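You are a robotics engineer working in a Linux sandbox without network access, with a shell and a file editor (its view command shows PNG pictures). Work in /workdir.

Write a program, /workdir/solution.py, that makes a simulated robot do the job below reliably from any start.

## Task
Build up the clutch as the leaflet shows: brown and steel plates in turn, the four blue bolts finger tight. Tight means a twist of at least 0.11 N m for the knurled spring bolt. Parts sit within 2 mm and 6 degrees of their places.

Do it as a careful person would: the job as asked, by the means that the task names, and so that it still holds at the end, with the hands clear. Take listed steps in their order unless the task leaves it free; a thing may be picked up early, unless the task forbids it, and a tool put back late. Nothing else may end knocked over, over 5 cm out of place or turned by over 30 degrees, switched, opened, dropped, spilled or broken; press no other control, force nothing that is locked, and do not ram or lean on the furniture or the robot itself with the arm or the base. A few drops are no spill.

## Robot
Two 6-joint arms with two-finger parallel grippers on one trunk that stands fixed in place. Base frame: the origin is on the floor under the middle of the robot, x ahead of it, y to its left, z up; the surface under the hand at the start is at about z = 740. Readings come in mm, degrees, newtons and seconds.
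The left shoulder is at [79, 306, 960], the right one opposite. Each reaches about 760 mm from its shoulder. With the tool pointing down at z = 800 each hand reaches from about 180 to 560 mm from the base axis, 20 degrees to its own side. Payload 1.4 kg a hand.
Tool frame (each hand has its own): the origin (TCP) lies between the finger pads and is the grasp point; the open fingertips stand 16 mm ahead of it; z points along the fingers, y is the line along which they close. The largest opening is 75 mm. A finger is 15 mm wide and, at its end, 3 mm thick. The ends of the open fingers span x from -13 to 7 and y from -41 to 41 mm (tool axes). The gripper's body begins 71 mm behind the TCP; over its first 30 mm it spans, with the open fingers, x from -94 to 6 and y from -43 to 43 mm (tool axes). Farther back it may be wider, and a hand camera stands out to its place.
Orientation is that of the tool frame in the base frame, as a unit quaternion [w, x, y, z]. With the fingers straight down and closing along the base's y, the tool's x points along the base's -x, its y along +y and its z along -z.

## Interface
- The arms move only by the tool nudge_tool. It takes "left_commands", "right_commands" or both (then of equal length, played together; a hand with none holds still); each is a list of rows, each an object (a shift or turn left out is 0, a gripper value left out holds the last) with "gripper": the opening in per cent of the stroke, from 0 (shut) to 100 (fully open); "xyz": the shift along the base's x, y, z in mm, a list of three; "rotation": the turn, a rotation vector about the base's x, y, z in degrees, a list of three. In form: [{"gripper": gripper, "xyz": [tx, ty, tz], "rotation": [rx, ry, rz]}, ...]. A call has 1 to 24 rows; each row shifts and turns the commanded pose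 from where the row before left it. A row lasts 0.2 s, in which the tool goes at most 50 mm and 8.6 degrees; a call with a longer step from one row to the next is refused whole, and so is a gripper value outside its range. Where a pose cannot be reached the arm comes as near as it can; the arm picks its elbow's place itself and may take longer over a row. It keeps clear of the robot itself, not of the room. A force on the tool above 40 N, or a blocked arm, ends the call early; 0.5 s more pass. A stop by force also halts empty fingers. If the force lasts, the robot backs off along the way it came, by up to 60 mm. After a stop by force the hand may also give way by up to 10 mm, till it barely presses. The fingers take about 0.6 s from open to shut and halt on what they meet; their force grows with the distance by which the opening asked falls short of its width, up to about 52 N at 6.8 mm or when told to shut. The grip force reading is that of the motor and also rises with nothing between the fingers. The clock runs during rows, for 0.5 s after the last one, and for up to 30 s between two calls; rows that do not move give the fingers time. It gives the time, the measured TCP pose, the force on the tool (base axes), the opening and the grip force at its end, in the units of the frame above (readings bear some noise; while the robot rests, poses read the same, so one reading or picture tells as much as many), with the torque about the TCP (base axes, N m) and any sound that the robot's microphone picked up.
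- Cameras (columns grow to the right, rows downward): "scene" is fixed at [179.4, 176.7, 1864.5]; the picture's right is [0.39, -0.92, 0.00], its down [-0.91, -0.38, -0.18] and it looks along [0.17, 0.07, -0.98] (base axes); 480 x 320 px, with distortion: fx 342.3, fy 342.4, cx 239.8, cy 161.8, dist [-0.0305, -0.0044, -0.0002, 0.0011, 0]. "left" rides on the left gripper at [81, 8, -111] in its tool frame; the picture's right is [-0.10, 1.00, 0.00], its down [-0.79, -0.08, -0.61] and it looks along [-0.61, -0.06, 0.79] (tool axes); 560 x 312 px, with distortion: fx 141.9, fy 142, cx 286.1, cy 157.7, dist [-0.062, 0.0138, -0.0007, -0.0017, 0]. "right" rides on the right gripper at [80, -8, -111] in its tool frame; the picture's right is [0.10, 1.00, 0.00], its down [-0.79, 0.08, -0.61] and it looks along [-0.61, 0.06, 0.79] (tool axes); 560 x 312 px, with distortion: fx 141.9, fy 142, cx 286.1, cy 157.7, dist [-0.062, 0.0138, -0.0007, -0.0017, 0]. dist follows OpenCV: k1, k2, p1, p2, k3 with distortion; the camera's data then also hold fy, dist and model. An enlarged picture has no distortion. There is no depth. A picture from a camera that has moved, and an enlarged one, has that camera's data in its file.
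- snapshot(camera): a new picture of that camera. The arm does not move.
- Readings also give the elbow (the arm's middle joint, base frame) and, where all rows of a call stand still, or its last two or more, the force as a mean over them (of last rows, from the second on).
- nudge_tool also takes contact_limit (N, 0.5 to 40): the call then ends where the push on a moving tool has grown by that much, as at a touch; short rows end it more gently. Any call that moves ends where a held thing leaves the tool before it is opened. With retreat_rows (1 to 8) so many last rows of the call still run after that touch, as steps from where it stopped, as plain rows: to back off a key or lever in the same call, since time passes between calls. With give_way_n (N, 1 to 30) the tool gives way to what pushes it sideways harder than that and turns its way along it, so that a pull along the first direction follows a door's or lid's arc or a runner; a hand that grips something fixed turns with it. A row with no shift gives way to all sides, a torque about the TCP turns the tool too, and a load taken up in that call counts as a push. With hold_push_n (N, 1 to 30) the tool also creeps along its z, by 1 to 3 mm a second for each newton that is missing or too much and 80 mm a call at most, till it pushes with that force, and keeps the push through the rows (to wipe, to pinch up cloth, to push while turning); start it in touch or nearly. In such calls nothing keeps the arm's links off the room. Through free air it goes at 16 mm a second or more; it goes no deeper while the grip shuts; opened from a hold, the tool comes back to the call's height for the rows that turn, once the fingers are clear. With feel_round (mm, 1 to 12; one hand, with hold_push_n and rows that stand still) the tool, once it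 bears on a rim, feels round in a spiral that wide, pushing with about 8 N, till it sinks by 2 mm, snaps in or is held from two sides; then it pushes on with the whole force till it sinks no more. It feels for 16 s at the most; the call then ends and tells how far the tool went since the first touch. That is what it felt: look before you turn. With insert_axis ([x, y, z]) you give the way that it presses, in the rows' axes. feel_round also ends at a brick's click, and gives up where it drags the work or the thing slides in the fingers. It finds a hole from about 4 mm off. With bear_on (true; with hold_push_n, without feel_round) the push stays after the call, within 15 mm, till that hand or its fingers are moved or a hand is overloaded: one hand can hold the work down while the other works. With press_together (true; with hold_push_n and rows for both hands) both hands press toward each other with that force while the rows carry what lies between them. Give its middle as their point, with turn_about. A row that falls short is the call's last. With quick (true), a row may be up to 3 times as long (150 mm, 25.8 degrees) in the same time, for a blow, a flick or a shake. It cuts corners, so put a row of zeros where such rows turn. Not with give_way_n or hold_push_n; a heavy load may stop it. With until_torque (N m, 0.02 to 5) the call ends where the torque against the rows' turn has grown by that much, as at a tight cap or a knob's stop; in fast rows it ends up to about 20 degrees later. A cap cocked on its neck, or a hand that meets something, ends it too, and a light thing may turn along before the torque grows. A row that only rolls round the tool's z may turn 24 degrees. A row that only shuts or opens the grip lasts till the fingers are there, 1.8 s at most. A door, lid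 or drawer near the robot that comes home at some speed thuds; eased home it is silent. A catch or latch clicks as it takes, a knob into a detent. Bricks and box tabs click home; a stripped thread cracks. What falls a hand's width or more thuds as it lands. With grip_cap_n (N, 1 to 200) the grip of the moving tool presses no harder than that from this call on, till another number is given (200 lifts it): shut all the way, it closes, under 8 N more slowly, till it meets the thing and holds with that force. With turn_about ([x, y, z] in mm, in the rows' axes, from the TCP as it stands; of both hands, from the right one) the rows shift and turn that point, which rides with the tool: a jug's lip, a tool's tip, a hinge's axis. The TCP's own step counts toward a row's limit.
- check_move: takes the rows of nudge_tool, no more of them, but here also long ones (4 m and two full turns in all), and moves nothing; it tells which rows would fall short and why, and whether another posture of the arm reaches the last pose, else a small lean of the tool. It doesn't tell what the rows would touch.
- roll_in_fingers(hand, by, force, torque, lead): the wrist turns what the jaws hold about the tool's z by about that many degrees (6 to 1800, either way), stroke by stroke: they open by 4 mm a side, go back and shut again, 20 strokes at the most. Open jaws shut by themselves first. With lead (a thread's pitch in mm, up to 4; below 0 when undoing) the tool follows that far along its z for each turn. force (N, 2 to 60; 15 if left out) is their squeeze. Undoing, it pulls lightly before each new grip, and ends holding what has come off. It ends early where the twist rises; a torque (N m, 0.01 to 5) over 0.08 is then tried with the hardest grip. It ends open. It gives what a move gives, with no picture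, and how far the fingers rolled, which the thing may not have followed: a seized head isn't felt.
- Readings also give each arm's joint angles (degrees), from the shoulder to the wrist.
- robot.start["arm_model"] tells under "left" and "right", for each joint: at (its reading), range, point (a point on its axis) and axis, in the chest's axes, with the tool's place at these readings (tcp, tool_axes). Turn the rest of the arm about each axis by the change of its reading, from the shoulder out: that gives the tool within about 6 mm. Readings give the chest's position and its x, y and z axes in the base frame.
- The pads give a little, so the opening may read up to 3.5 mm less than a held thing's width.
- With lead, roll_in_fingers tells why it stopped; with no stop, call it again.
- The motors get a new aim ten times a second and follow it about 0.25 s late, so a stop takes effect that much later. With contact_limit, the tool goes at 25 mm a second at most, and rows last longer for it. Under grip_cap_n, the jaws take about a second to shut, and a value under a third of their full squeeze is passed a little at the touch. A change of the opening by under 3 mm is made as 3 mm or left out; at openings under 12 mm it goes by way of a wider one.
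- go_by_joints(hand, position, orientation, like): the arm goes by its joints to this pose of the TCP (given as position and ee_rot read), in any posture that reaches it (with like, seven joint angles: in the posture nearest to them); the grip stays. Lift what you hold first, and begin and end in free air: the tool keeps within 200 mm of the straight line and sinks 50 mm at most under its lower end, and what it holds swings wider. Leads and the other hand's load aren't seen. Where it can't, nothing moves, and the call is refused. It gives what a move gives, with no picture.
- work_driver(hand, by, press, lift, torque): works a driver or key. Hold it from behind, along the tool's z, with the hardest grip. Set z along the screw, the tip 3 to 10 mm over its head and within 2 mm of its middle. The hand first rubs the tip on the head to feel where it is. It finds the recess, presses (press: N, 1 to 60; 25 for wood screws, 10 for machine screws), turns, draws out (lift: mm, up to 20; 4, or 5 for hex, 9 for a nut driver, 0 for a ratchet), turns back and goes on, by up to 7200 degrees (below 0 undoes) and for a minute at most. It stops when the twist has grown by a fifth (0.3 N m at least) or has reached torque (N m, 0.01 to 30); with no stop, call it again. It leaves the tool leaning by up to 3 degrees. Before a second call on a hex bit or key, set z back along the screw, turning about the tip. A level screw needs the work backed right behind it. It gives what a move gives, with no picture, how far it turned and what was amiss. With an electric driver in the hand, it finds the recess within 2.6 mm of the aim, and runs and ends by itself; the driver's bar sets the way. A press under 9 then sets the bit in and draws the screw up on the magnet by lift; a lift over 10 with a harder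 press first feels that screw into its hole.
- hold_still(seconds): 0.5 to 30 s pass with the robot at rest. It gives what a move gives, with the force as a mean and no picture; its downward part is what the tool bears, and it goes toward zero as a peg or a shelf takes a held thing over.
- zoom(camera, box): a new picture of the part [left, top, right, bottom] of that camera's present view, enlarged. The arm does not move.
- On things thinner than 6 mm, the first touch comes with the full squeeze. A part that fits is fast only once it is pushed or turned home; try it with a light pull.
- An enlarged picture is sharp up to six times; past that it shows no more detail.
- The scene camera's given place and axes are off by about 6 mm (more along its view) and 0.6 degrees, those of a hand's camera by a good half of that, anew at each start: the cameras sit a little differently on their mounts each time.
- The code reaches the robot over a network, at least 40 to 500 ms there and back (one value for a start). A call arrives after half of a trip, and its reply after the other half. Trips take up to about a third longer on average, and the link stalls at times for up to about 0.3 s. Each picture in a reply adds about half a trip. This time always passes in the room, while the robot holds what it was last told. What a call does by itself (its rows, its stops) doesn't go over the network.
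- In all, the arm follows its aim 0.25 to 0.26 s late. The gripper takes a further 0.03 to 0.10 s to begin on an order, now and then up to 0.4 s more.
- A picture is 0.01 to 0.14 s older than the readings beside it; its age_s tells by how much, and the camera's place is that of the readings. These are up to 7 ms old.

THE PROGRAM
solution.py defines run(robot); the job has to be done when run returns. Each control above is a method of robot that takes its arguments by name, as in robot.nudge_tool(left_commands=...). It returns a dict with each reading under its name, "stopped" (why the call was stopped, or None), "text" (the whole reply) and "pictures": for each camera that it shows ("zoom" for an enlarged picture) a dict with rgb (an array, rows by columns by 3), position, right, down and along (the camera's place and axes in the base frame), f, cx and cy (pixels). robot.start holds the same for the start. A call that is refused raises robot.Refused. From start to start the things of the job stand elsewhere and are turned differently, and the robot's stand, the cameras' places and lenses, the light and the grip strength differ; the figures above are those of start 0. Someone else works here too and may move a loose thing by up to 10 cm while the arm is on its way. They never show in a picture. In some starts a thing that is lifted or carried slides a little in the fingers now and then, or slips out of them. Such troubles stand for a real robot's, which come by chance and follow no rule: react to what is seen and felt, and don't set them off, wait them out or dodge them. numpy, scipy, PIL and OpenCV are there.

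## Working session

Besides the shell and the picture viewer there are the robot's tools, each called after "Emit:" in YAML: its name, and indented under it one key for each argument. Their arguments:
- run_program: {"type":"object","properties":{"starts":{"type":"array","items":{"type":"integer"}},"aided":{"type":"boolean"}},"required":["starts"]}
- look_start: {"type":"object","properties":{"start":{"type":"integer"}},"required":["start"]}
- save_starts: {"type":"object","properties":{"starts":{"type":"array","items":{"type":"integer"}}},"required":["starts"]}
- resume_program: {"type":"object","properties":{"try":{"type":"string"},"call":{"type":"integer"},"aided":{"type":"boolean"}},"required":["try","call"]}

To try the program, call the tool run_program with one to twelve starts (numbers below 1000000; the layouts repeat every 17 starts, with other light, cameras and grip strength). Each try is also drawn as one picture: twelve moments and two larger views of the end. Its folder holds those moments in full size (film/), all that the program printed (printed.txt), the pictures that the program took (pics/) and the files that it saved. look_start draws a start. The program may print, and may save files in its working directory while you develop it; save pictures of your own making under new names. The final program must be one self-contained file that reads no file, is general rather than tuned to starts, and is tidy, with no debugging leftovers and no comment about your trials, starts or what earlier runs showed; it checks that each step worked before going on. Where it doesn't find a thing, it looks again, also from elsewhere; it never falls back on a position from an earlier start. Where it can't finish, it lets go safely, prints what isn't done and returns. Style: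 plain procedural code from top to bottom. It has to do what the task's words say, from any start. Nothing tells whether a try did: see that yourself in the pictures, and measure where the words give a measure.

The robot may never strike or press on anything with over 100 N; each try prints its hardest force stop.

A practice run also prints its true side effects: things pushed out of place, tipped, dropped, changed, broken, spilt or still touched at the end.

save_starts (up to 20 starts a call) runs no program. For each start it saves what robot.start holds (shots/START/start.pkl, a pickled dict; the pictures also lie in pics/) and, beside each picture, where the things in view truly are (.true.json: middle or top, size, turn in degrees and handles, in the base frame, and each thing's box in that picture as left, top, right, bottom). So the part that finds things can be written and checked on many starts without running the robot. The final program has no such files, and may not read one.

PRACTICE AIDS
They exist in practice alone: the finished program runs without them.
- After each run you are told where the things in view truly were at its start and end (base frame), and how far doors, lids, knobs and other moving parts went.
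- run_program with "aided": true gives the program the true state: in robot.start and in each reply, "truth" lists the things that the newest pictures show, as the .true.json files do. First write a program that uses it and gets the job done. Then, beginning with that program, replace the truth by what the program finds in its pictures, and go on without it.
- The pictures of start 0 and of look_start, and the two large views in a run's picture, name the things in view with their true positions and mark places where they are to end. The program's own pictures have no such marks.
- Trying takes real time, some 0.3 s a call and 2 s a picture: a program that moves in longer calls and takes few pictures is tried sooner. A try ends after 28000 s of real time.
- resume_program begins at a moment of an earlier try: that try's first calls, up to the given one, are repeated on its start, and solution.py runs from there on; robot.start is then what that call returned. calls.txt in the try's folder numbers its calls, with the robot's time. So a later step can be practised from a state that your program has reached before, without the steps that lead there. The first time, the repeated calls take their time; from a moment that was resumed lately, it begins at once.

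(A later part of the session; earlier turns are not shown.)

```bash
        if pressed > 6 and above - height < 12:
            raise RuntimeError("the hand comes down on something")
        far = np.linalg.norm(aside) > 6 or turn > 5
        legs = way_again(bot, hand, seen, max(height, clear) if far else height, clear)
        move(bot, hand, legs)
        short = (bot["pose"][hand] - legs[-1][0])[:3, 3] @ seen["up"]
        pressed = pressed + min(short, 4.0) if short > 1.5 else 0.0
    raise RuntimeError("the hand doesn't settle at its goal")


# ---------------------------------------------------------------- picking

def part_outline(part, pose, extra=0.0):
    return outline(pose, part["radius"] + extra, part["low"] - extra / 2, part["top"] + extra / 2)


def play_in_fingers(part, pose, pivot):
    """Information matrix of a gripped part's pose: it mostly pivots between the pads or slides along its axis."""
    pads = inv(pose) @ frame(apply(pose, pivot))
    moves = np.array([log6(pads @ exp6(0.01 * unit) @ inv(pads)) / 0.01 for unit in np.eye(6)]).T
    loose = part["loose"]
    spread = moves @ np.diag(np.array([loose, 0.3, loose, 3 * loose, part["pitch"], 3 * loose]) ** 2) @ moves.T
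    return np.linalg.inv(spread + np.diag([0, 0, 0.7 ** 2, 0, 0, 2.0 ** 2]))


def check_held(bot, hand, view=None):
    """Finds how the held part sits in the fingers."""
    held, tool = bot["held"][hand], bot["pose"][hand]
    shape, guess = held["part"]["bare"], tool @ held["pose"]
    view = view or look(bot, hand, part_outline(held["part"], guess, 5))
    view = {**view, "hidden": covering(bot, hand, with_held=False)}
    starts = [guess] + [T for _, T in shifted_poses(view, visible(view, shape, guess), guess, 25)]
    pose, share = max([refit(view, shape, T, held["play"], tool @ held["taken"], (9, 6)) for T in starts], key=lambda fit: fit[1])
    draw(view, shape, pose, share, held["name"])
    if share > 0.3:
        held["pose"] = inv(tool) @ pose
    say('   held', share, log6(inv(held['taken']) @ held['pose']), bot['opening'][hand])


def landmark_for(bot, place):
    """The basket or the green tray, whichever stands nearer to a place."""
    names = [name for name in ("basket", "green tray") if bot["places"][name]]
    return min(names, key=lambda name: np.linalg.norm((bot["places"][name][0] - place)[:2, 3]))


def look_round(bot, hand, name, place):
    """From over a noted place: the part's pose, the things round it, and whether the picture told how the table lies."""
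    small = name in SMALL_PARTS
    level = bool(see_landmark(bot, hand, "green tray", 30)) if small else False
    guess = bot["shift"][hand] @ place
    view = look(bot, hand, part_outline(KINDS[name], guess, 50 if small else 40))
    things = find(bot, hand, view, SMALL_PARTS if small else [name], spots_round(place[:2, 3], 56 if small else 48))
    poses = sorted([T for other, T in things if other == name], key=lambda T: np.linalg.norm((T - guess)[:2, 3]))
    if not poses:
        forget(bot, name, place)
        raise RuntimeError(f"the {name} is no longer where it stood")
    say('found', name, log6(inv(guess) @ poses[0]), len(things), level)
    return poses[0], things, level


def pick(bot, hand, name, place, target):
    """Takes the part at a place with a grip that suits the target, and lifts it."""
    part = KINDS[name]
    clear = part["top"] - part["tip"] + 5
    pose, level = bot["shift"][hand] @ place, False
    things = [(other, bot["shift"][hand] @ T) for other in SMALL_PARTS for T in bot["places"][other]]
    for turn in range(3):
        plan = plan_grasp(hand, part, source_site(bot, hand, part, pose, things), target_site(bot, hand, part, target))
        if plan is None:
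            note(bot, name, inv(bot["shift"][hand]) @ pose)
            raise RuntimeError(f"the {name} is out of the {hand} hand's reach")
        say('plan', hand, name, plan['lean'], heading_of(pose @ plan['grasp']), plan['cost'])
        hover = raised(pose @ plan["grasp"], clear + 40)
        if turn == 2 or (turn == 1 and np.linalg.norm(difference(bot["pose"][hand], hover)[1]) < 15):
            break
        travel(bot, hand, hover, part["width"] + part["gap"])
        pose, things, level = look_round(bot, hand, name, inv(bot["shift"][hand]) @ pose)
    upright = bot["shift"][hand][:3, :3] if level else pose[:3, :3]
    if np.linalg.norm((bot["pose"][hand] - hover)[:2, 3]) > 12:
        travel(bot, hand, hover)
    move(bot, hand, way_down(hand, raised(pose @ plan["grasp"], clear + 3), 13))

    def sight():
        nonlocal pose
        view = look(bot, hand, part_outline(part, pose, 7))
        expected = frame(pose[:3, 3], upright @ rot(2, yaw_of(frame(R=upright.T) @ pose)))
        tilt = 0.15 if level and name == "bolt" else 0.6 if level else 1.5
        pose, share = search(view, part["shape"], pose, (5, 5, 5, tilt, tilt, 3), 7, enough=0.9, expected=expected)
        draw(view, part["shape"], pose, share, name)
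        say('   part', share, log6(inv(expected) @ pose))
        if share < 0.4:
            raise RuntimeError(f"the {name} is lost from sight")
        return {"goal": pose @ plan["grasp"], "up": pose[:3, 2], "point": [0, 0, FINGER_END]}

    seen = steer(bot, hand, sight, 0.0, clear, 1.6, (-1.5, 1.2))
    taken, source = inv(bot["pose"][hand]) @ pose, inv(bot["shift"][hand]) @ pose
    send(bot, hand, [grip_row(0)])
    say('grip', bot['opening'][hand], bot['reply'][hand + '_finger_force'], log6(plan['grasp'] @ taken))
    if not -5 < bot["opening"][hand] - part["width"] < 2:
        send(bot, hand, [grip_row(part["width"] + part["gap"])])
        raise RuntimeError(f"the fingers missed the {name}")
    forget(bot, name, source)
    taken = frame([0, -apply(taken, plan["pivot"])[1], 0]) @ taken
    bot["held"][hand] = {"name": name, "part": part, "pose": taken, "taken": taken, "play": play_in_fingers(part, taken, plan["pivot"]),
                         "source": flat(*source[:2, 3], TABLE + part["rest"], yaw_of(source))}
    lift(bot, hand, 40, seen["up"])
    check_held(bot, hand)


# ---------------------------------------------------------------- setting parts down
# A target is the place where a part first meets its guide or its ground, the landmark to steer by, and how far to go on.

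def basket_target(bot, part, spot):
    return {"place": locate(bot, "basket") @ flat(*spot, part["mouth"]), "landmark": "basket", "need": part["need"], "extra": part["extra"],
            "tolerance": part["tolerance"], "rails": False}


def table_target(bot, part, place):
    return {"place": place, "landmark": landmark_for(bot, place), "need": -5.0, "extra": 2.5, "tolerance": 2.5, "rails": part["offset"] > 0}


def see_target(bot, hand, target, radius=7):
    held = bot["held"][hand]
    near = np.linalg.norm((bot["places"][target["landmark"]][0] - target["place"])[:2, 3]) < 60
    more = part_outline(held["part"], bot["pose"][hand] @ held["pose"], 3) if near else np.zeros((0, 3))
    view = see_landmark(bot, hand, target["landmark"], radius, more) or see_landmark(bot, hand, target["landmark"], radius + 35, more)
    if view is None:
        raise RuntimeError(f"the {target['landmark']} is lost from sight")
    return view if near else None


def aim_at(bot, hand, target, offset=0.0):
    """The sighting that has the held part at the target, `offset` farther from the hand."""
    held, place = bot["held"][hand], bot["shift"][hand] @ target["place"]
    goal = place @ flat(0, 0, 0, held["turn"]) @ inv(held["pose"])
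    return {"goal": frame(polar(offset, heading_of(goal))) @ goal, "up": place[:3, 2], "point": apply(held["pose"], [0, 0, held["part"]["low"]])}


def lower_in(bot, hand, target):
    """Lowers the held part step by step from where it hovers.  Tells whether it went in, and where the hand was last sent."""
    seen, need = aim_at(bot, hand, target), target["need"]
    sent, aimed = bot["pose"][hand], miss_of(bot, hand, seen)[1]
    step = aimed + np.clip(need + 3, 0, 2.5)
    while True:
        lower = raised(sent, -step, seen["up"])
        move(bot, hand, [(lower, 2.5)], origin=sent)
        sent, aimed = lower, aimed - step
        see_target(bot, hand, target)
        aside, above, turn = miss_of(bot, hand, aim_at(bot, hand, target))
        say('   lower', aimed, 'aside', rot(2, -heading_of(seen['goal'])) @ aside, 'above', above, 'turn', turn, bot['reply'][hand + '_wrist_force'])
        if above < -need or above - aimed > (3.5 if above > -1 else 7.0):
            return above < -need, sent
        step = np.clip(need + aimed + 1, 3, max(3, 3 - aimed))


def bring(bot, hand, target):
    """Brings the held part into its guide.  A picture tells distance worst, so new tries go a little nearer or farther.
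    Gives where the hand was last sent."""
    held = bot["held"][hand]
    part = held["part"]
    costs = turn_costs(hand, target_site(bot, hand, part, target), inv(held["pose"]), part["period"] or 5)
    held["turn"] = min(costs, key=costs.get)
    over = max(0, TABLE + POST_TOP - target["place"][2, 3] - part["low"]) + 25
    say('bring', hand, held['name'], held['turn'], costs[held['turn']], inverse(hand, aim_at(bot, hand, target)['goal']))
    travel(bot, hand, raised(aim_at(bot, hand, target)["goal"], over))
    see_target(bot, hand, target, 30)
    check_held(bot, hand)
    goal = aim_at(bot, hand, target)["goal"]
    move(bot, hand, [(raised(goal, over - 5), 12)] + way_down(hand, raised(goal, 12), 13))
    for offset in (-0.2, -0.9, 0.7, 0.0, -1.7, 1.5, -0.5, 0.5, -2.5, 2.3):
        def sight():
            check_held(bot, hand, see_target(bot, hand, target))
            return aim_at(bot, hand, target, offset)

        seen = steer(bot, hand, sight, 3.5, 12.0, target["tolerance"], (-2.5, 2.5), 1.5)
        again = way_again(bot, hand, seen, 3.5, 12.0)
        entered, sent = lower_in(bot, hand, target)
        if entered:
            return sent
        move(bot, hand, again, origin=sent)
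    raise RuntimeError(f"the {held['name']} doesn't go in")


def set_part(bot, hand, target):
    """Sets the held part at the target, lets go and lifts the hand off it."""
    part = bot["held"][hand]["part"]
    sent = bring(bot, hand, target)
    up = bot["shift"][hand][:3, 2]
    if target["extra"]:
        lower = raised(sent, -target["extra"], up)
        move(bot, hand, [(lower, 2.5)], origin=sent)
        sent = lower
    bot["held"][hand] = None
    send(bot, hand, [grip_row(part["width"] + 3), STILL])
    lift(bot, hand, 55, up, sent)


def set_down(bot, hand, place):
    name = bot["held"][hand]["name"]
    set_part(bot, hand, table_target(bot, KINDS[name], place))
    note(bot, name, place)


def relay(bot, name, place):
    """The other hand brings a part that lies too far to the rails from which the first steel plate came."""
    part = KINDS[name]
    if bot["rails"] is None:
        raise RuntimeError(f"there is no free place within reach for the {name}")
    on_rails = part["radius"] > 30
    free = flat(bot["rails"][0] - (0 if part["offset"] else 20), bot["rails"][1], TABLE + (11 if on_rails else 4), 0 if part["offset"] else 45)
    park(bot, BUILDER)
    pick(bot, HELPER, name, place, table_target(bot, part, free))
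    set_down(bot, HELPER, free)
    park(bot, HELPER)
    return free


def sits(bot, name, spot, height):
    """Whether a picture shows the part level in the basket, at this spot and height."""
    part = KINDS[name]
    view = see_landmark(bot, BUILDER, "basket", 12, outline(bot["shift"][BUILDER] @ locate(bot, "basket"), 40, height, height + part["top"] + 3))
    if view is None:
        return False
    place = bot["shift"][BUILDER] @ locate(bot, "basket") @ flat(*spot, height)
    fits = [refit(view, part["bare"], place @ flat(0, 0, 0, yaw), (0.7, 0.7, 1, 1, 1, 2), first=(5, 4)) for yaw in ((0,) if part["period"] else part["yaws"])]
    pose, share = max(fits, key=lambda fit: fit[1])
    off = inv(place) @ pose
    draw(view, part["bare"], pose, share, name)
    say('SEAT', name, share, log6(off))
    return share > part["sure"] - 0.12 and abs(off[2, 3]) < 1.7 and tilt_of(off) < 2.5 and right_metal(view, part, pose)
''')

open('src/i_bolts.py','w').write('''

# ---------------------------------------------------------------- turning the bolts

BOSS_TOP = 69.0
LEAST_TWIST = 0.11


def bolt_height(bot, post, guess):
    """The height of the bolt's head over the table, from a picture; None if it doesn't stand in the post."""
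    view = see_landmark(bot, BUILDER, "basket", 10, outline(bot["shift"][BUILDER] @ post, 12, BOLT_TIGHT, guess + 14))
    if view is None:
        return None
    axis = bot["shift"][BUILDER] @ post
    view["hidden"] = covering(bot, BUILDER, with_held=False)
    pose, share = max([refit(view, bolt_shape, axis @ flat(0, 0, guess + more), (0.15, 0.15, 3, 0.1, 0.1, 1), first=(6, 5)) for more in (0, -2, 2)],
                      key=lambda fit: fit[1])
    draw(view, bolt_shape, pose, share, 'bolt')
    say('   bolt', share, log6(inv(axis) @ pose))
    return (inv(axis) @ pose)[2, 3] if share > 0.5 else None


def finger_height(head):
    """The fingertips stay over the spring and the pressure plate's boss."""
    return max(head + 2.5, BOSS_TOP + 2.0)


def plan_stroke(bot, post):
    """Tool poses along the longest easy clockwise stroke round the post, with the fingertips at its foot's level."""
    grip = {"tip": 0.0, "touch": 3.5, "offset": 0.0}
    axis = bot["shift"][BUILDER] @ post
    toward = bearing_of(axis[:3, 3], shoulder(BUILDER)) - yaw_of(axis)
    options = []
    for lean in range(12, 53, 4):
        ends = []
        for way in (1, -1):
            for swing in range(0, 76, 5):
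                T = axis @ flat(0, 0, 80) @ grasp_pose(grip, toward + way * swing, lean)
                if joint_margin(BUILDER, T) < 7 or apply(T, CAMERA_BODY)[0] < TRUNK_FRONT:
                    break
            ends.append(swing - 5)
        options.append((sum(ends) - lean, lean, ends))
    _, lean, (before, after) = max(options)
    if before + after < 20:
        raise RuntimeError("the bolt is out of reach")
    say('stroke', lean, before, after)
    headings = np.linspace(toward + before, toward - after, int(np.ceil((before + after) / 36)) + 1)
    return [post @ grasp_pose(grip, heading, lean) for heading in headings], before + after


def twist_on(bot, post):
    """The torque with which the bolt bears against the hand, about the post."""
    axis, reply = bot["shift"][BUILDER] @ post, bot["reply"]
    lever = (bot["pose"][BUILDER] - axis)[:3, 3] / 1000
    return float((np.array(reply[BUILDER + "_moment"]) + np.cross(lever, reply[BUILDER + "_wrist_force"])) @ axis[:3, 2])


def tighten(bot, spot, head):
    """Turns the bolt that stands in a post, stroke by stroke, till it is down and the fingers feel it tight."""
    post, width = locate(bot, "basket") @ flat(*spot, 0), KINDS["bolt"]["width"]
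    stroke, angle = plan_stroke(bot, post)
    hand, wide = BUILDER, width + 13

    # Over the head, learn how the readings err along the stroke.
    shifts = []
    for pose in stroke[::-1]:
        goal = bot["shift"][hand] @ raised(pose, head + 19)
        if shifts:
            move(bot, hand, [(goal, 12)], rest=2)
        else:
            travel(bot, hand, goal, wide)
        if not see_landmark(bot, hand, "basket", 15):
            raise RuntimeError("the basket is lost from sight")
        shifts.insert(0, bot["shift"][hand])

    def sight():
        if not see_landmark(bot, hand, "basket", 8):
            raise RuntimeError("the basket is lost from sight")
        return {"goal": bot["shift"][hand] @ raised(stroke[0], finger_height(head)), "up": bot["shift"][hand][:3, 2], "point": [0, 0, FINGER_END]}

    steer(bot, hand, sight, 0.0, 13.0, 1.6, (-1.0, 1.5))
    lead, twists, firm = np.zeros(3), [], 0
    for count in range(int(360 * 14 / angle)):
        shifts[0] = bot["shift"][hand]
        path = [shift @ raised(pose, finger_height(head)) for shift, pose in zip(shifts, stroke)]
        down = head > BOLT_TIGHT + 3
        send(bot, hand, [grip_row(width - 3.2)] + rows_through(bot["pose"][hand], [(raised(T, -1.2 * down), 12) for T in path[1:]]) + [STILL] * 3)
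        twists.append(twist_on(bot, post))
        gripped = bot["opening"][hand] > width - 2.6
        say('  stroke', count, 'head', head, 'twist', twists[-1], bot['reply']['left_moment'], bot['reply']['left_wrist_force'], bot['opening'][hand], bot['reply']['left_finger_force'], (bot['pose'][hand] - path[-1])[:3, 3], np.linalg.norm(difference(bot['pose'][hand], path[-1])[1]))
        firm = firm + 1 if gripped and len(twists) > 3 and twists[-1] - np.percentile(twists, 30) > 1.5 * LEAST_TWIST else 0
        back = [(T, 12) for T in path[-2:0:-1]] + [(frame(lead) @ path[0], 12)]
        send(bot, hand, [grip_row(wide)] + rows_through(bot["pose"][hand], back) + [STILL])
        head = max(BOLT_TIGHT, head - angle / 360)
        if count % 3 == 2 or firm or not gripped:
            seen = bolt_height(bot, post, head)
            if seen is None:
                raise RuntimeError("the bolt is lost from sight")
            head = (head + 2 * seen) / 3
        if firm >= 3 and head < BOLT_TIGHT + 1:
            lift(bot, hand, 45, bot["shift"][hand][:3, 2])
            return
        aside, above, _ = miss_of(bot, hand, {"goal": bot["shift"][hand] @ raised(stroke[0], finger_height(head)), "up": np.array([0, 0, 1.0]), "point": [0, 0, FINGER_END]})
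        say('     back', rot(2, -heading_of(path[0])) @ aside, above, lead)
        lead = np.clip(lead - 0.6 * (aside + [0, 0, above]), -10, 10)
        if np.linalg.norm(aside) > 3 or not -2 < above < 2.5:
            steer(bot, hand, sight, 0.0, 0.0, 2.2, (-1.5, 2.0), 3.0)
    raise RuntimeError("the bolt doesn't get tight")
''')

open('src/j_main.py','w').write('''

# ---------------------------------------------------------------- the job

def fetch(bot, name, target):
    """Takes the next part of this kind into the builder's hand."""
    part, place = KINDS[name], locate(bot, name)
    if name == "steel plate" and bot["rails"] is None:
        bot["rails"] = place[:2, 3]
    source = source_site(bot, BUILDER, part, bot["shift"][BUILDER] @ place)
    near = bot["rails"] is not None and np.linalg.norm(place[:2, 3] - bot["rails"]) < 40
    if not near and np.linalg.norm(place[:2, 3] - shoulder(BUILDER)[:2]) > (635 if name != "brown plate" else 700):
        place = relay(bot, name, place)
    park(bot, HELPER)
    pick(bot, BUILDER, name, place, target)


def recover(bot):
    """After a failed attempt: lifts the hands clear."""
    for hand in SIDE:
        for _ in range(3):
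            try:
                if bot["pose"][hand][2, 3] < CARRY_HEIGHT + 10:
                    lift(bot, hand, CARRY_HEIGHT + 25 - bot["pose"][hand][2, 3])
                break
            except RuntimeError as trouble:
                print(trouble)
                say('TROUBLE in recover', trouble)


def attempt_step(bot, name, spot, height, state):
    part = KINDS[name]
    target = basket_target(bot, part, spot)
    if not state["set"]:
        if bot["held"][HELPER]:
            set_down(bot, HELPER, bot["held"][HELPER]["source"])
        if not bot["held"][BUILDER]:
            fetch(bot, name, target)
        set_part(bot, BUILDER, target)
        state["set"] = True
    if name == "bolt":
        head = bolt_height(bot, locate(bot, "basket") @ flat(*spot, 0), state.get("head", BOLT_LOOSE))
        if head is None:
            raise RuntimeError("the bolt doesn't stand in its post")
        tighten(bot, spot, head)
    if not sits(bot, name, spot, height):
        say('NOT SEATED', name)


def run(robot):
    bot = connect(robot)
    for hand in SIDE:
        calibrate_mount(bot, hand)
    build(bot)


def build(bot):
    while bot["steps"]:
        name, spot, height = bot["steps"][0]
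        state = {"set": False}
        for attempt in range(5):
            try:
                attempt_step(bot, name, spot, height, state)
                break
            except RuntimeError as trouble:
                print(trouble)
                say('TROUBLE', name, trouble)
                if bot["fallen"]:
                    fallen_hook(bot)
                recover(bot)
        else:
            say('GAVE UP', name)
            break
        bot["solids"] += [(spot, inner, outer, low + height, high + height) for _, inner, outer, low, high in KINDS[name]["solids"]]
        bot["steps"].pop(0)
        done_hook(bot, name, spot)
    for hand in SIDE:
        park(bot, hand)
''')

open('src/z_dev.py','w').write('''

# ---- development hooks (not part of the final program)
import time, pickle, traceback
DEV = {'n': 0, 't0': time.time(), 'calls': 0, 't': 0.0}
def say(*a):
    print('[%4d c%d]' % (DEV['t'], DEV['calls']), *[np.round(x, 2).tolist() if isinstance(x, (np.ndarray, float)) else x for x in a], file=open('log.txt', 'a'))
def draw(view, shape, T, share, label):
    if 'im' not in view['slopes']: view['slopes']['im'] = [cv2.resize(np.clip(view['image'], 0, 255).astype(np.uint8)[:, :, ::-1], None, fx=1.5, fy=1.5, interpolation=cv2.INTER_CUBIC), 0]
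    im = view['slopes']['im']; E, px, n = edges_in_view(view, T, visible(view, shape, T))
    if len(E):
        off, st = match_edges(view, px, n, E[:, 6:], 2)
        for u, o, s in zip(px, off, st):
            cv2.circle(im[0], tuple(np.round(((u + .5) * 1.5 - .5) * 8).astype(int)), 6, (0, 255, 0) if s > 0 and abs(o) < 1 else (0, 0, 255), -1, cv2.LINE_AA, 3)
    im[1] += 1
    cv2.putText(im[0], '%s %.2f' % (label, share), (4, 18 * im[1]), 0, .5, (0, 255, 255), 1)
    cv2.imwrite('v%04d.jpg' % DEV['calls'], im[0], [1, 80])
_enlarged = enlarged
def enlarged(bot, camera, low, high):
    v = _enlarged(bot, camera, low, high); h = bot['held'].get(camera); DEV['n'] += 1
    pickle.dump(dict(n=DEV['n'], call=DEV['calls'], hand=camera, camera=v['camera'], pose=bot['pose'][camera], mount=bot['mount'][camera], opening=bot['opening'].get(camera, 0), shift=bot['shift'][camera],
                     places={k: bot['places'][k] for k in ('basket', 'green tray')}, solids=bot['solids'], held=h and {k: h[k] for k in h if k != 'part'}, name=h and h['name'], step=len(STEPS) - len(bot['steps'])), open('views.pkl', 'ab'))
    return v
class Spy:
    def __init__(self, robot): self.r = robot; self.start = robot.start; self.Refused = robot.Refused
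    def __getattr__(self, k):
        f = getattr(self.r, k)
        def g(**a):
            DEV['calls'] += 1; r = f(**a); DEV['t'] = r.get('t', DEV['t'])
            if r.get('stopped'): say('STOP', r['stopped'], r.get('left_wrist_force'), r.get('right_wrist_force'))
            for l in r.get('text', '').split('\\n'):
                if 'sound' in l or 'short' in l: say('TEXT', l[:200])
            return r
        return g
_connect = connect
def connect(robot): return _connect(Spy(robot))
def true_things(bot, camera='left'):
    t = bot['robot'].snapshot(camera=camera).get('truth') or []; return t['things'] if isinstance(t, dict) else t
WORD = {'pressure plate': 'red pres', 'push rod': 'rod', 'needle bearing': 'bearing', 'spring': 'clutch spring', 'brown plate': 'brown', 'steel plate': 'steel'}
def keep(bot):
    pickle.dump({k: v for k, v in bot.items() if k not in ('robot', 'reply', 'held')}, open('bot%d.pkl' % DEV['calls'], 'wb'))
def done_hook(bot, name, spot):
    t = true_things(bot) if 'truth' in bot['robot'].start else []; b = [x for x in t if 'basket' in x['name']]
    if b:
        c = b[0]['centre']; t = [x for x in t if WORD.get(name, name) in x['name'] and np.hypot(x['centre'][0] - c[0], x['centre'][1] - c[1]) < 70]
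        say('TRUE', name, c[:2], b[0]['yaw'], [(x['centre'][0] - c[0], x['centre'][1] - c[1], x['foot_top_z'], x['tilt']) for x in t])
    say('DONE', len(STEPS) - len(bot['steps']), name, 'real %d cpu %d' % (time.time() - DEV['t0'], time.process_time())); keep(bot)
def fallen_hook(bot):
    name, point = bot['fallen']; keep(bot)
    say('FALLEN', name, point, [(x['centre'], x['foot_top_z'], x['tilt']) for x in true_things(bot) if WORD.get(name, name) in x['name']]); bot['fallen'] = None
def resume(robot, path):
    bot = pickle.load(open(path, 'rb')); bot['robot'] = Spy(robot); bot['held'] = dict.fromkeys(SIDE)
    take_reading(bot, bot['robot'].hold_still(seconds=0.5)); return bot
_run = run
def run(robot):
    try: _run(robot)
    except Exception: say('CRASH', traceback.format_exc()); raise
''')
EOF
cat > /tmp/e4.py <<'EOF'
import sys; sys.path.insert(0,'/workdir/tools')
from fake import *
G=load_all(); globals().update(G)
for s in STARTS[int(sys.argv[1])::2]:
    bot,W,yaw=fake_bot(G,s,'scene'); bot.update(steps=list(STEPS),rails=None); t0=time.time()
    survey(bot,'scene',[n for n in KINDS if n not in SMALL_PARTS],spots_round((480,0),800)); t1=time.time(); n=bot['robot'].n
    out=[]
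    bot['robot']=Fake('/workdir/runs/025_start%d'%s,'left'); B=bot['places']['basket'][0]
    view=panorama(bot,'left',spots_round(B[:2,3],300)); view['hidden']=covering(bot,'left',True,False)
    T,share=search(close_up(view,apply(B,[0,0,50]),130,0.5),basket_shape,B,(20,20,20,5,5,5),45,(-5,0,5),0.75); bot['shift']['left']=T@inv(B); t2=time.time()
    survey(bot,'left',SMALL_PARTS,spots_round(bot['places']['green tray'][0][:2,3]+[40,0],230))
    print(s,n,'%.1f %.1f'%(t1-t0,time.time()-t2),'yaw %.1f'%wrap(yaw_of(B)-yaw,90),{k[:7]:[int(min(np.linalg.norm(T[:2,3]-w) for w in W[k])) for T in v] for k,v in bot['places'].items()})
EOF
python3 /tmp/e4.py 0 > /tmp/o1.txt & python3 /tmp/e4.py 1; wait; cat /tmp/o1.txt
```

```text
3 30 12.6 5.2 yaw -0.3 {'basket': [2], 'green t': [3], 'brown p': [2, 1, 2, 2], 'steel p': [3, 4, 4], 'push ro': [2], 'pusher': [1], 'needle ': [2], 'washer': [2], 'pressur': [4], 'spring': [1, 1, 2, 18], 'bolt': [1, 2, 2, 2]}
7 22 13.4 5.0 yaw -0.1 {'basket': [11], 'green t': [12], 'brown p': [9, 9, 10, 10], 'steel p': [11, 12, 11], 'push ro': [11], 'pusher': [10], 'needle ': [], 'washer': [45], 'pressur': [14], 'spring': [11, 10, 10, 10], 'bolt': [11, 10, 10, 10]}
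9 27 9.8 4.6 yaw 0.3 {'basket': [5], 'green t': [7], 'brown p': [4, 4, 5, 3], 'steel p': [6, 7, 6], 'push ro': [2], 'pusher': [5], 'needle ': [5], 'washer': [6], 'pressur': [7], 'spring': [3, 4, 20, 2], 'bolt': [4, 4, 5, 5]}
12 23 12.7 4.8 yaw -0.8 {'basket': [13], 'green t': [11], 'brown p': [11, 10, 11, 9], 'steel p': [17, 17, 17], 'push ro': [13], 'pusher': [12], 'needle ': [13], 'washer': [13], 'pressur': [17], 'spring': [14, 14, 13, 15], 'bolt': [12, 13, 14, 13]}
14 32 11.8 5.4 yaw -0.6 {'basket': [7], 'green t': [6], 'brown p': [5, 4, 4, 3], 'steel p': [8, 9, 10], 'push ro': [], 'pusher': [7], 'needle ': [8], 'washer': [9], 'pressur': [10], 'spring': [9, 9, 8, 84], 'bolt': [7, 8, 8, 9]}
0 26 12.2 5.2 yaw 0.1 {'basket': [11], 'green t': [10], 'brown p': [9, 10, 10, 10], 'steel p': [9, 9, 9], 'push ro': [], 'pusher': [], 'needle ': [], 'washer': [], 'pressur': [9], 'spring': [10, 10, 9, 9], 'bolt': [10, 10, 11, 9]}
4 31 10.3 4.6 yaw -0.1 {'basket': [5], 'green t': [4], 'brown p': [5, 4, 4, 4], 'steel p': [6, 6, 5], 'push ro': [6], 'pusher': [5], 'needle ': [5], 'washer': [5], 'pressur': [6], 'spring': [8, 7, 7, 8], 'bolt': [5, 5, 6, 6]}
8 34 12.8 4.8 yaw -0.6 {'basket': [8], 'green t': [9], 'brown p': [8, 8, 7, 7], 'steel p': [10, 9, 11], 'push ro': [12], 'pusher': [9], 'needle ': [], 'washer': [62], 'pressur': [10], 'spring': [9, 10, 10, 9], 'bolt': [10, 11, 11, 10]}
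10 23 9.0 4.6 yaw -0.3 {'basket': [17], 'green t': [17], 'brown p': [16, 14, 16, 16], 'steel p': [18, 19, 19], 'push ro': [17], 'pusher': [16], 'needle ': [16], 'washer': [16], 'pressur': [22], 'spring': [18, 17, 17, 17], 'bolt': [17, 17, 17, 17]}
13 33 12.1 4.9 yaw -0.1 {'basket': [13], 'green t': [12], 'brown p': [12, 11, 12, 12], 'steel p': [12, 12, 12], 'push ro': [11], 'pusher': [12], 'needle ': [10], 'washer': [10], 'pressur': [13], 'spring': [12, 12, 11, 11], 'bolt': [12, 12, 12, 12]}
16 28 10.9 4.0 yaw -0.2 {'basket': [9], 'green t': [9], 'brown p': [8, 8, 8, 8], 'steel p': [9, 9, 9], 'push ro': [8], 'pusher': [8], 'needle ': [8], 'washer': [9], 'pressur': [10], 'spring': [7, 6, 8], 'bolt': [8, 8, 8, 9]}
```

```bash
cd /workdir; ls; cat build.sh; wc -l src/*
```

```text
build.sh
explore_lib.py
old
pics
runs
shots
solution.py
src
start0
tools
#!/bin/bash
# usage: build.sh extra files...  (concatenates src/[a-y]_*.py, dev hooks and the given files into solution.py)
cd /workdir; cat src/[a-y]_*.py src/z_dev.py "$@" > solution.py; python3 -c "import ast;ast.parse(open('solution.py').read())"
   59 src/a_geom.py
  245 src/b_edges.py
   42 src/c_arm.py
  204 src/d_shapes.py
  153 src/e_motion.py
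   88 src/f_look.py
  170 src/g_find.py
  356 src/h_handle.py
  108 src/i_bolts.py
   78 src/j_main.py
   57 src/z_dev.py
 1560 total
```

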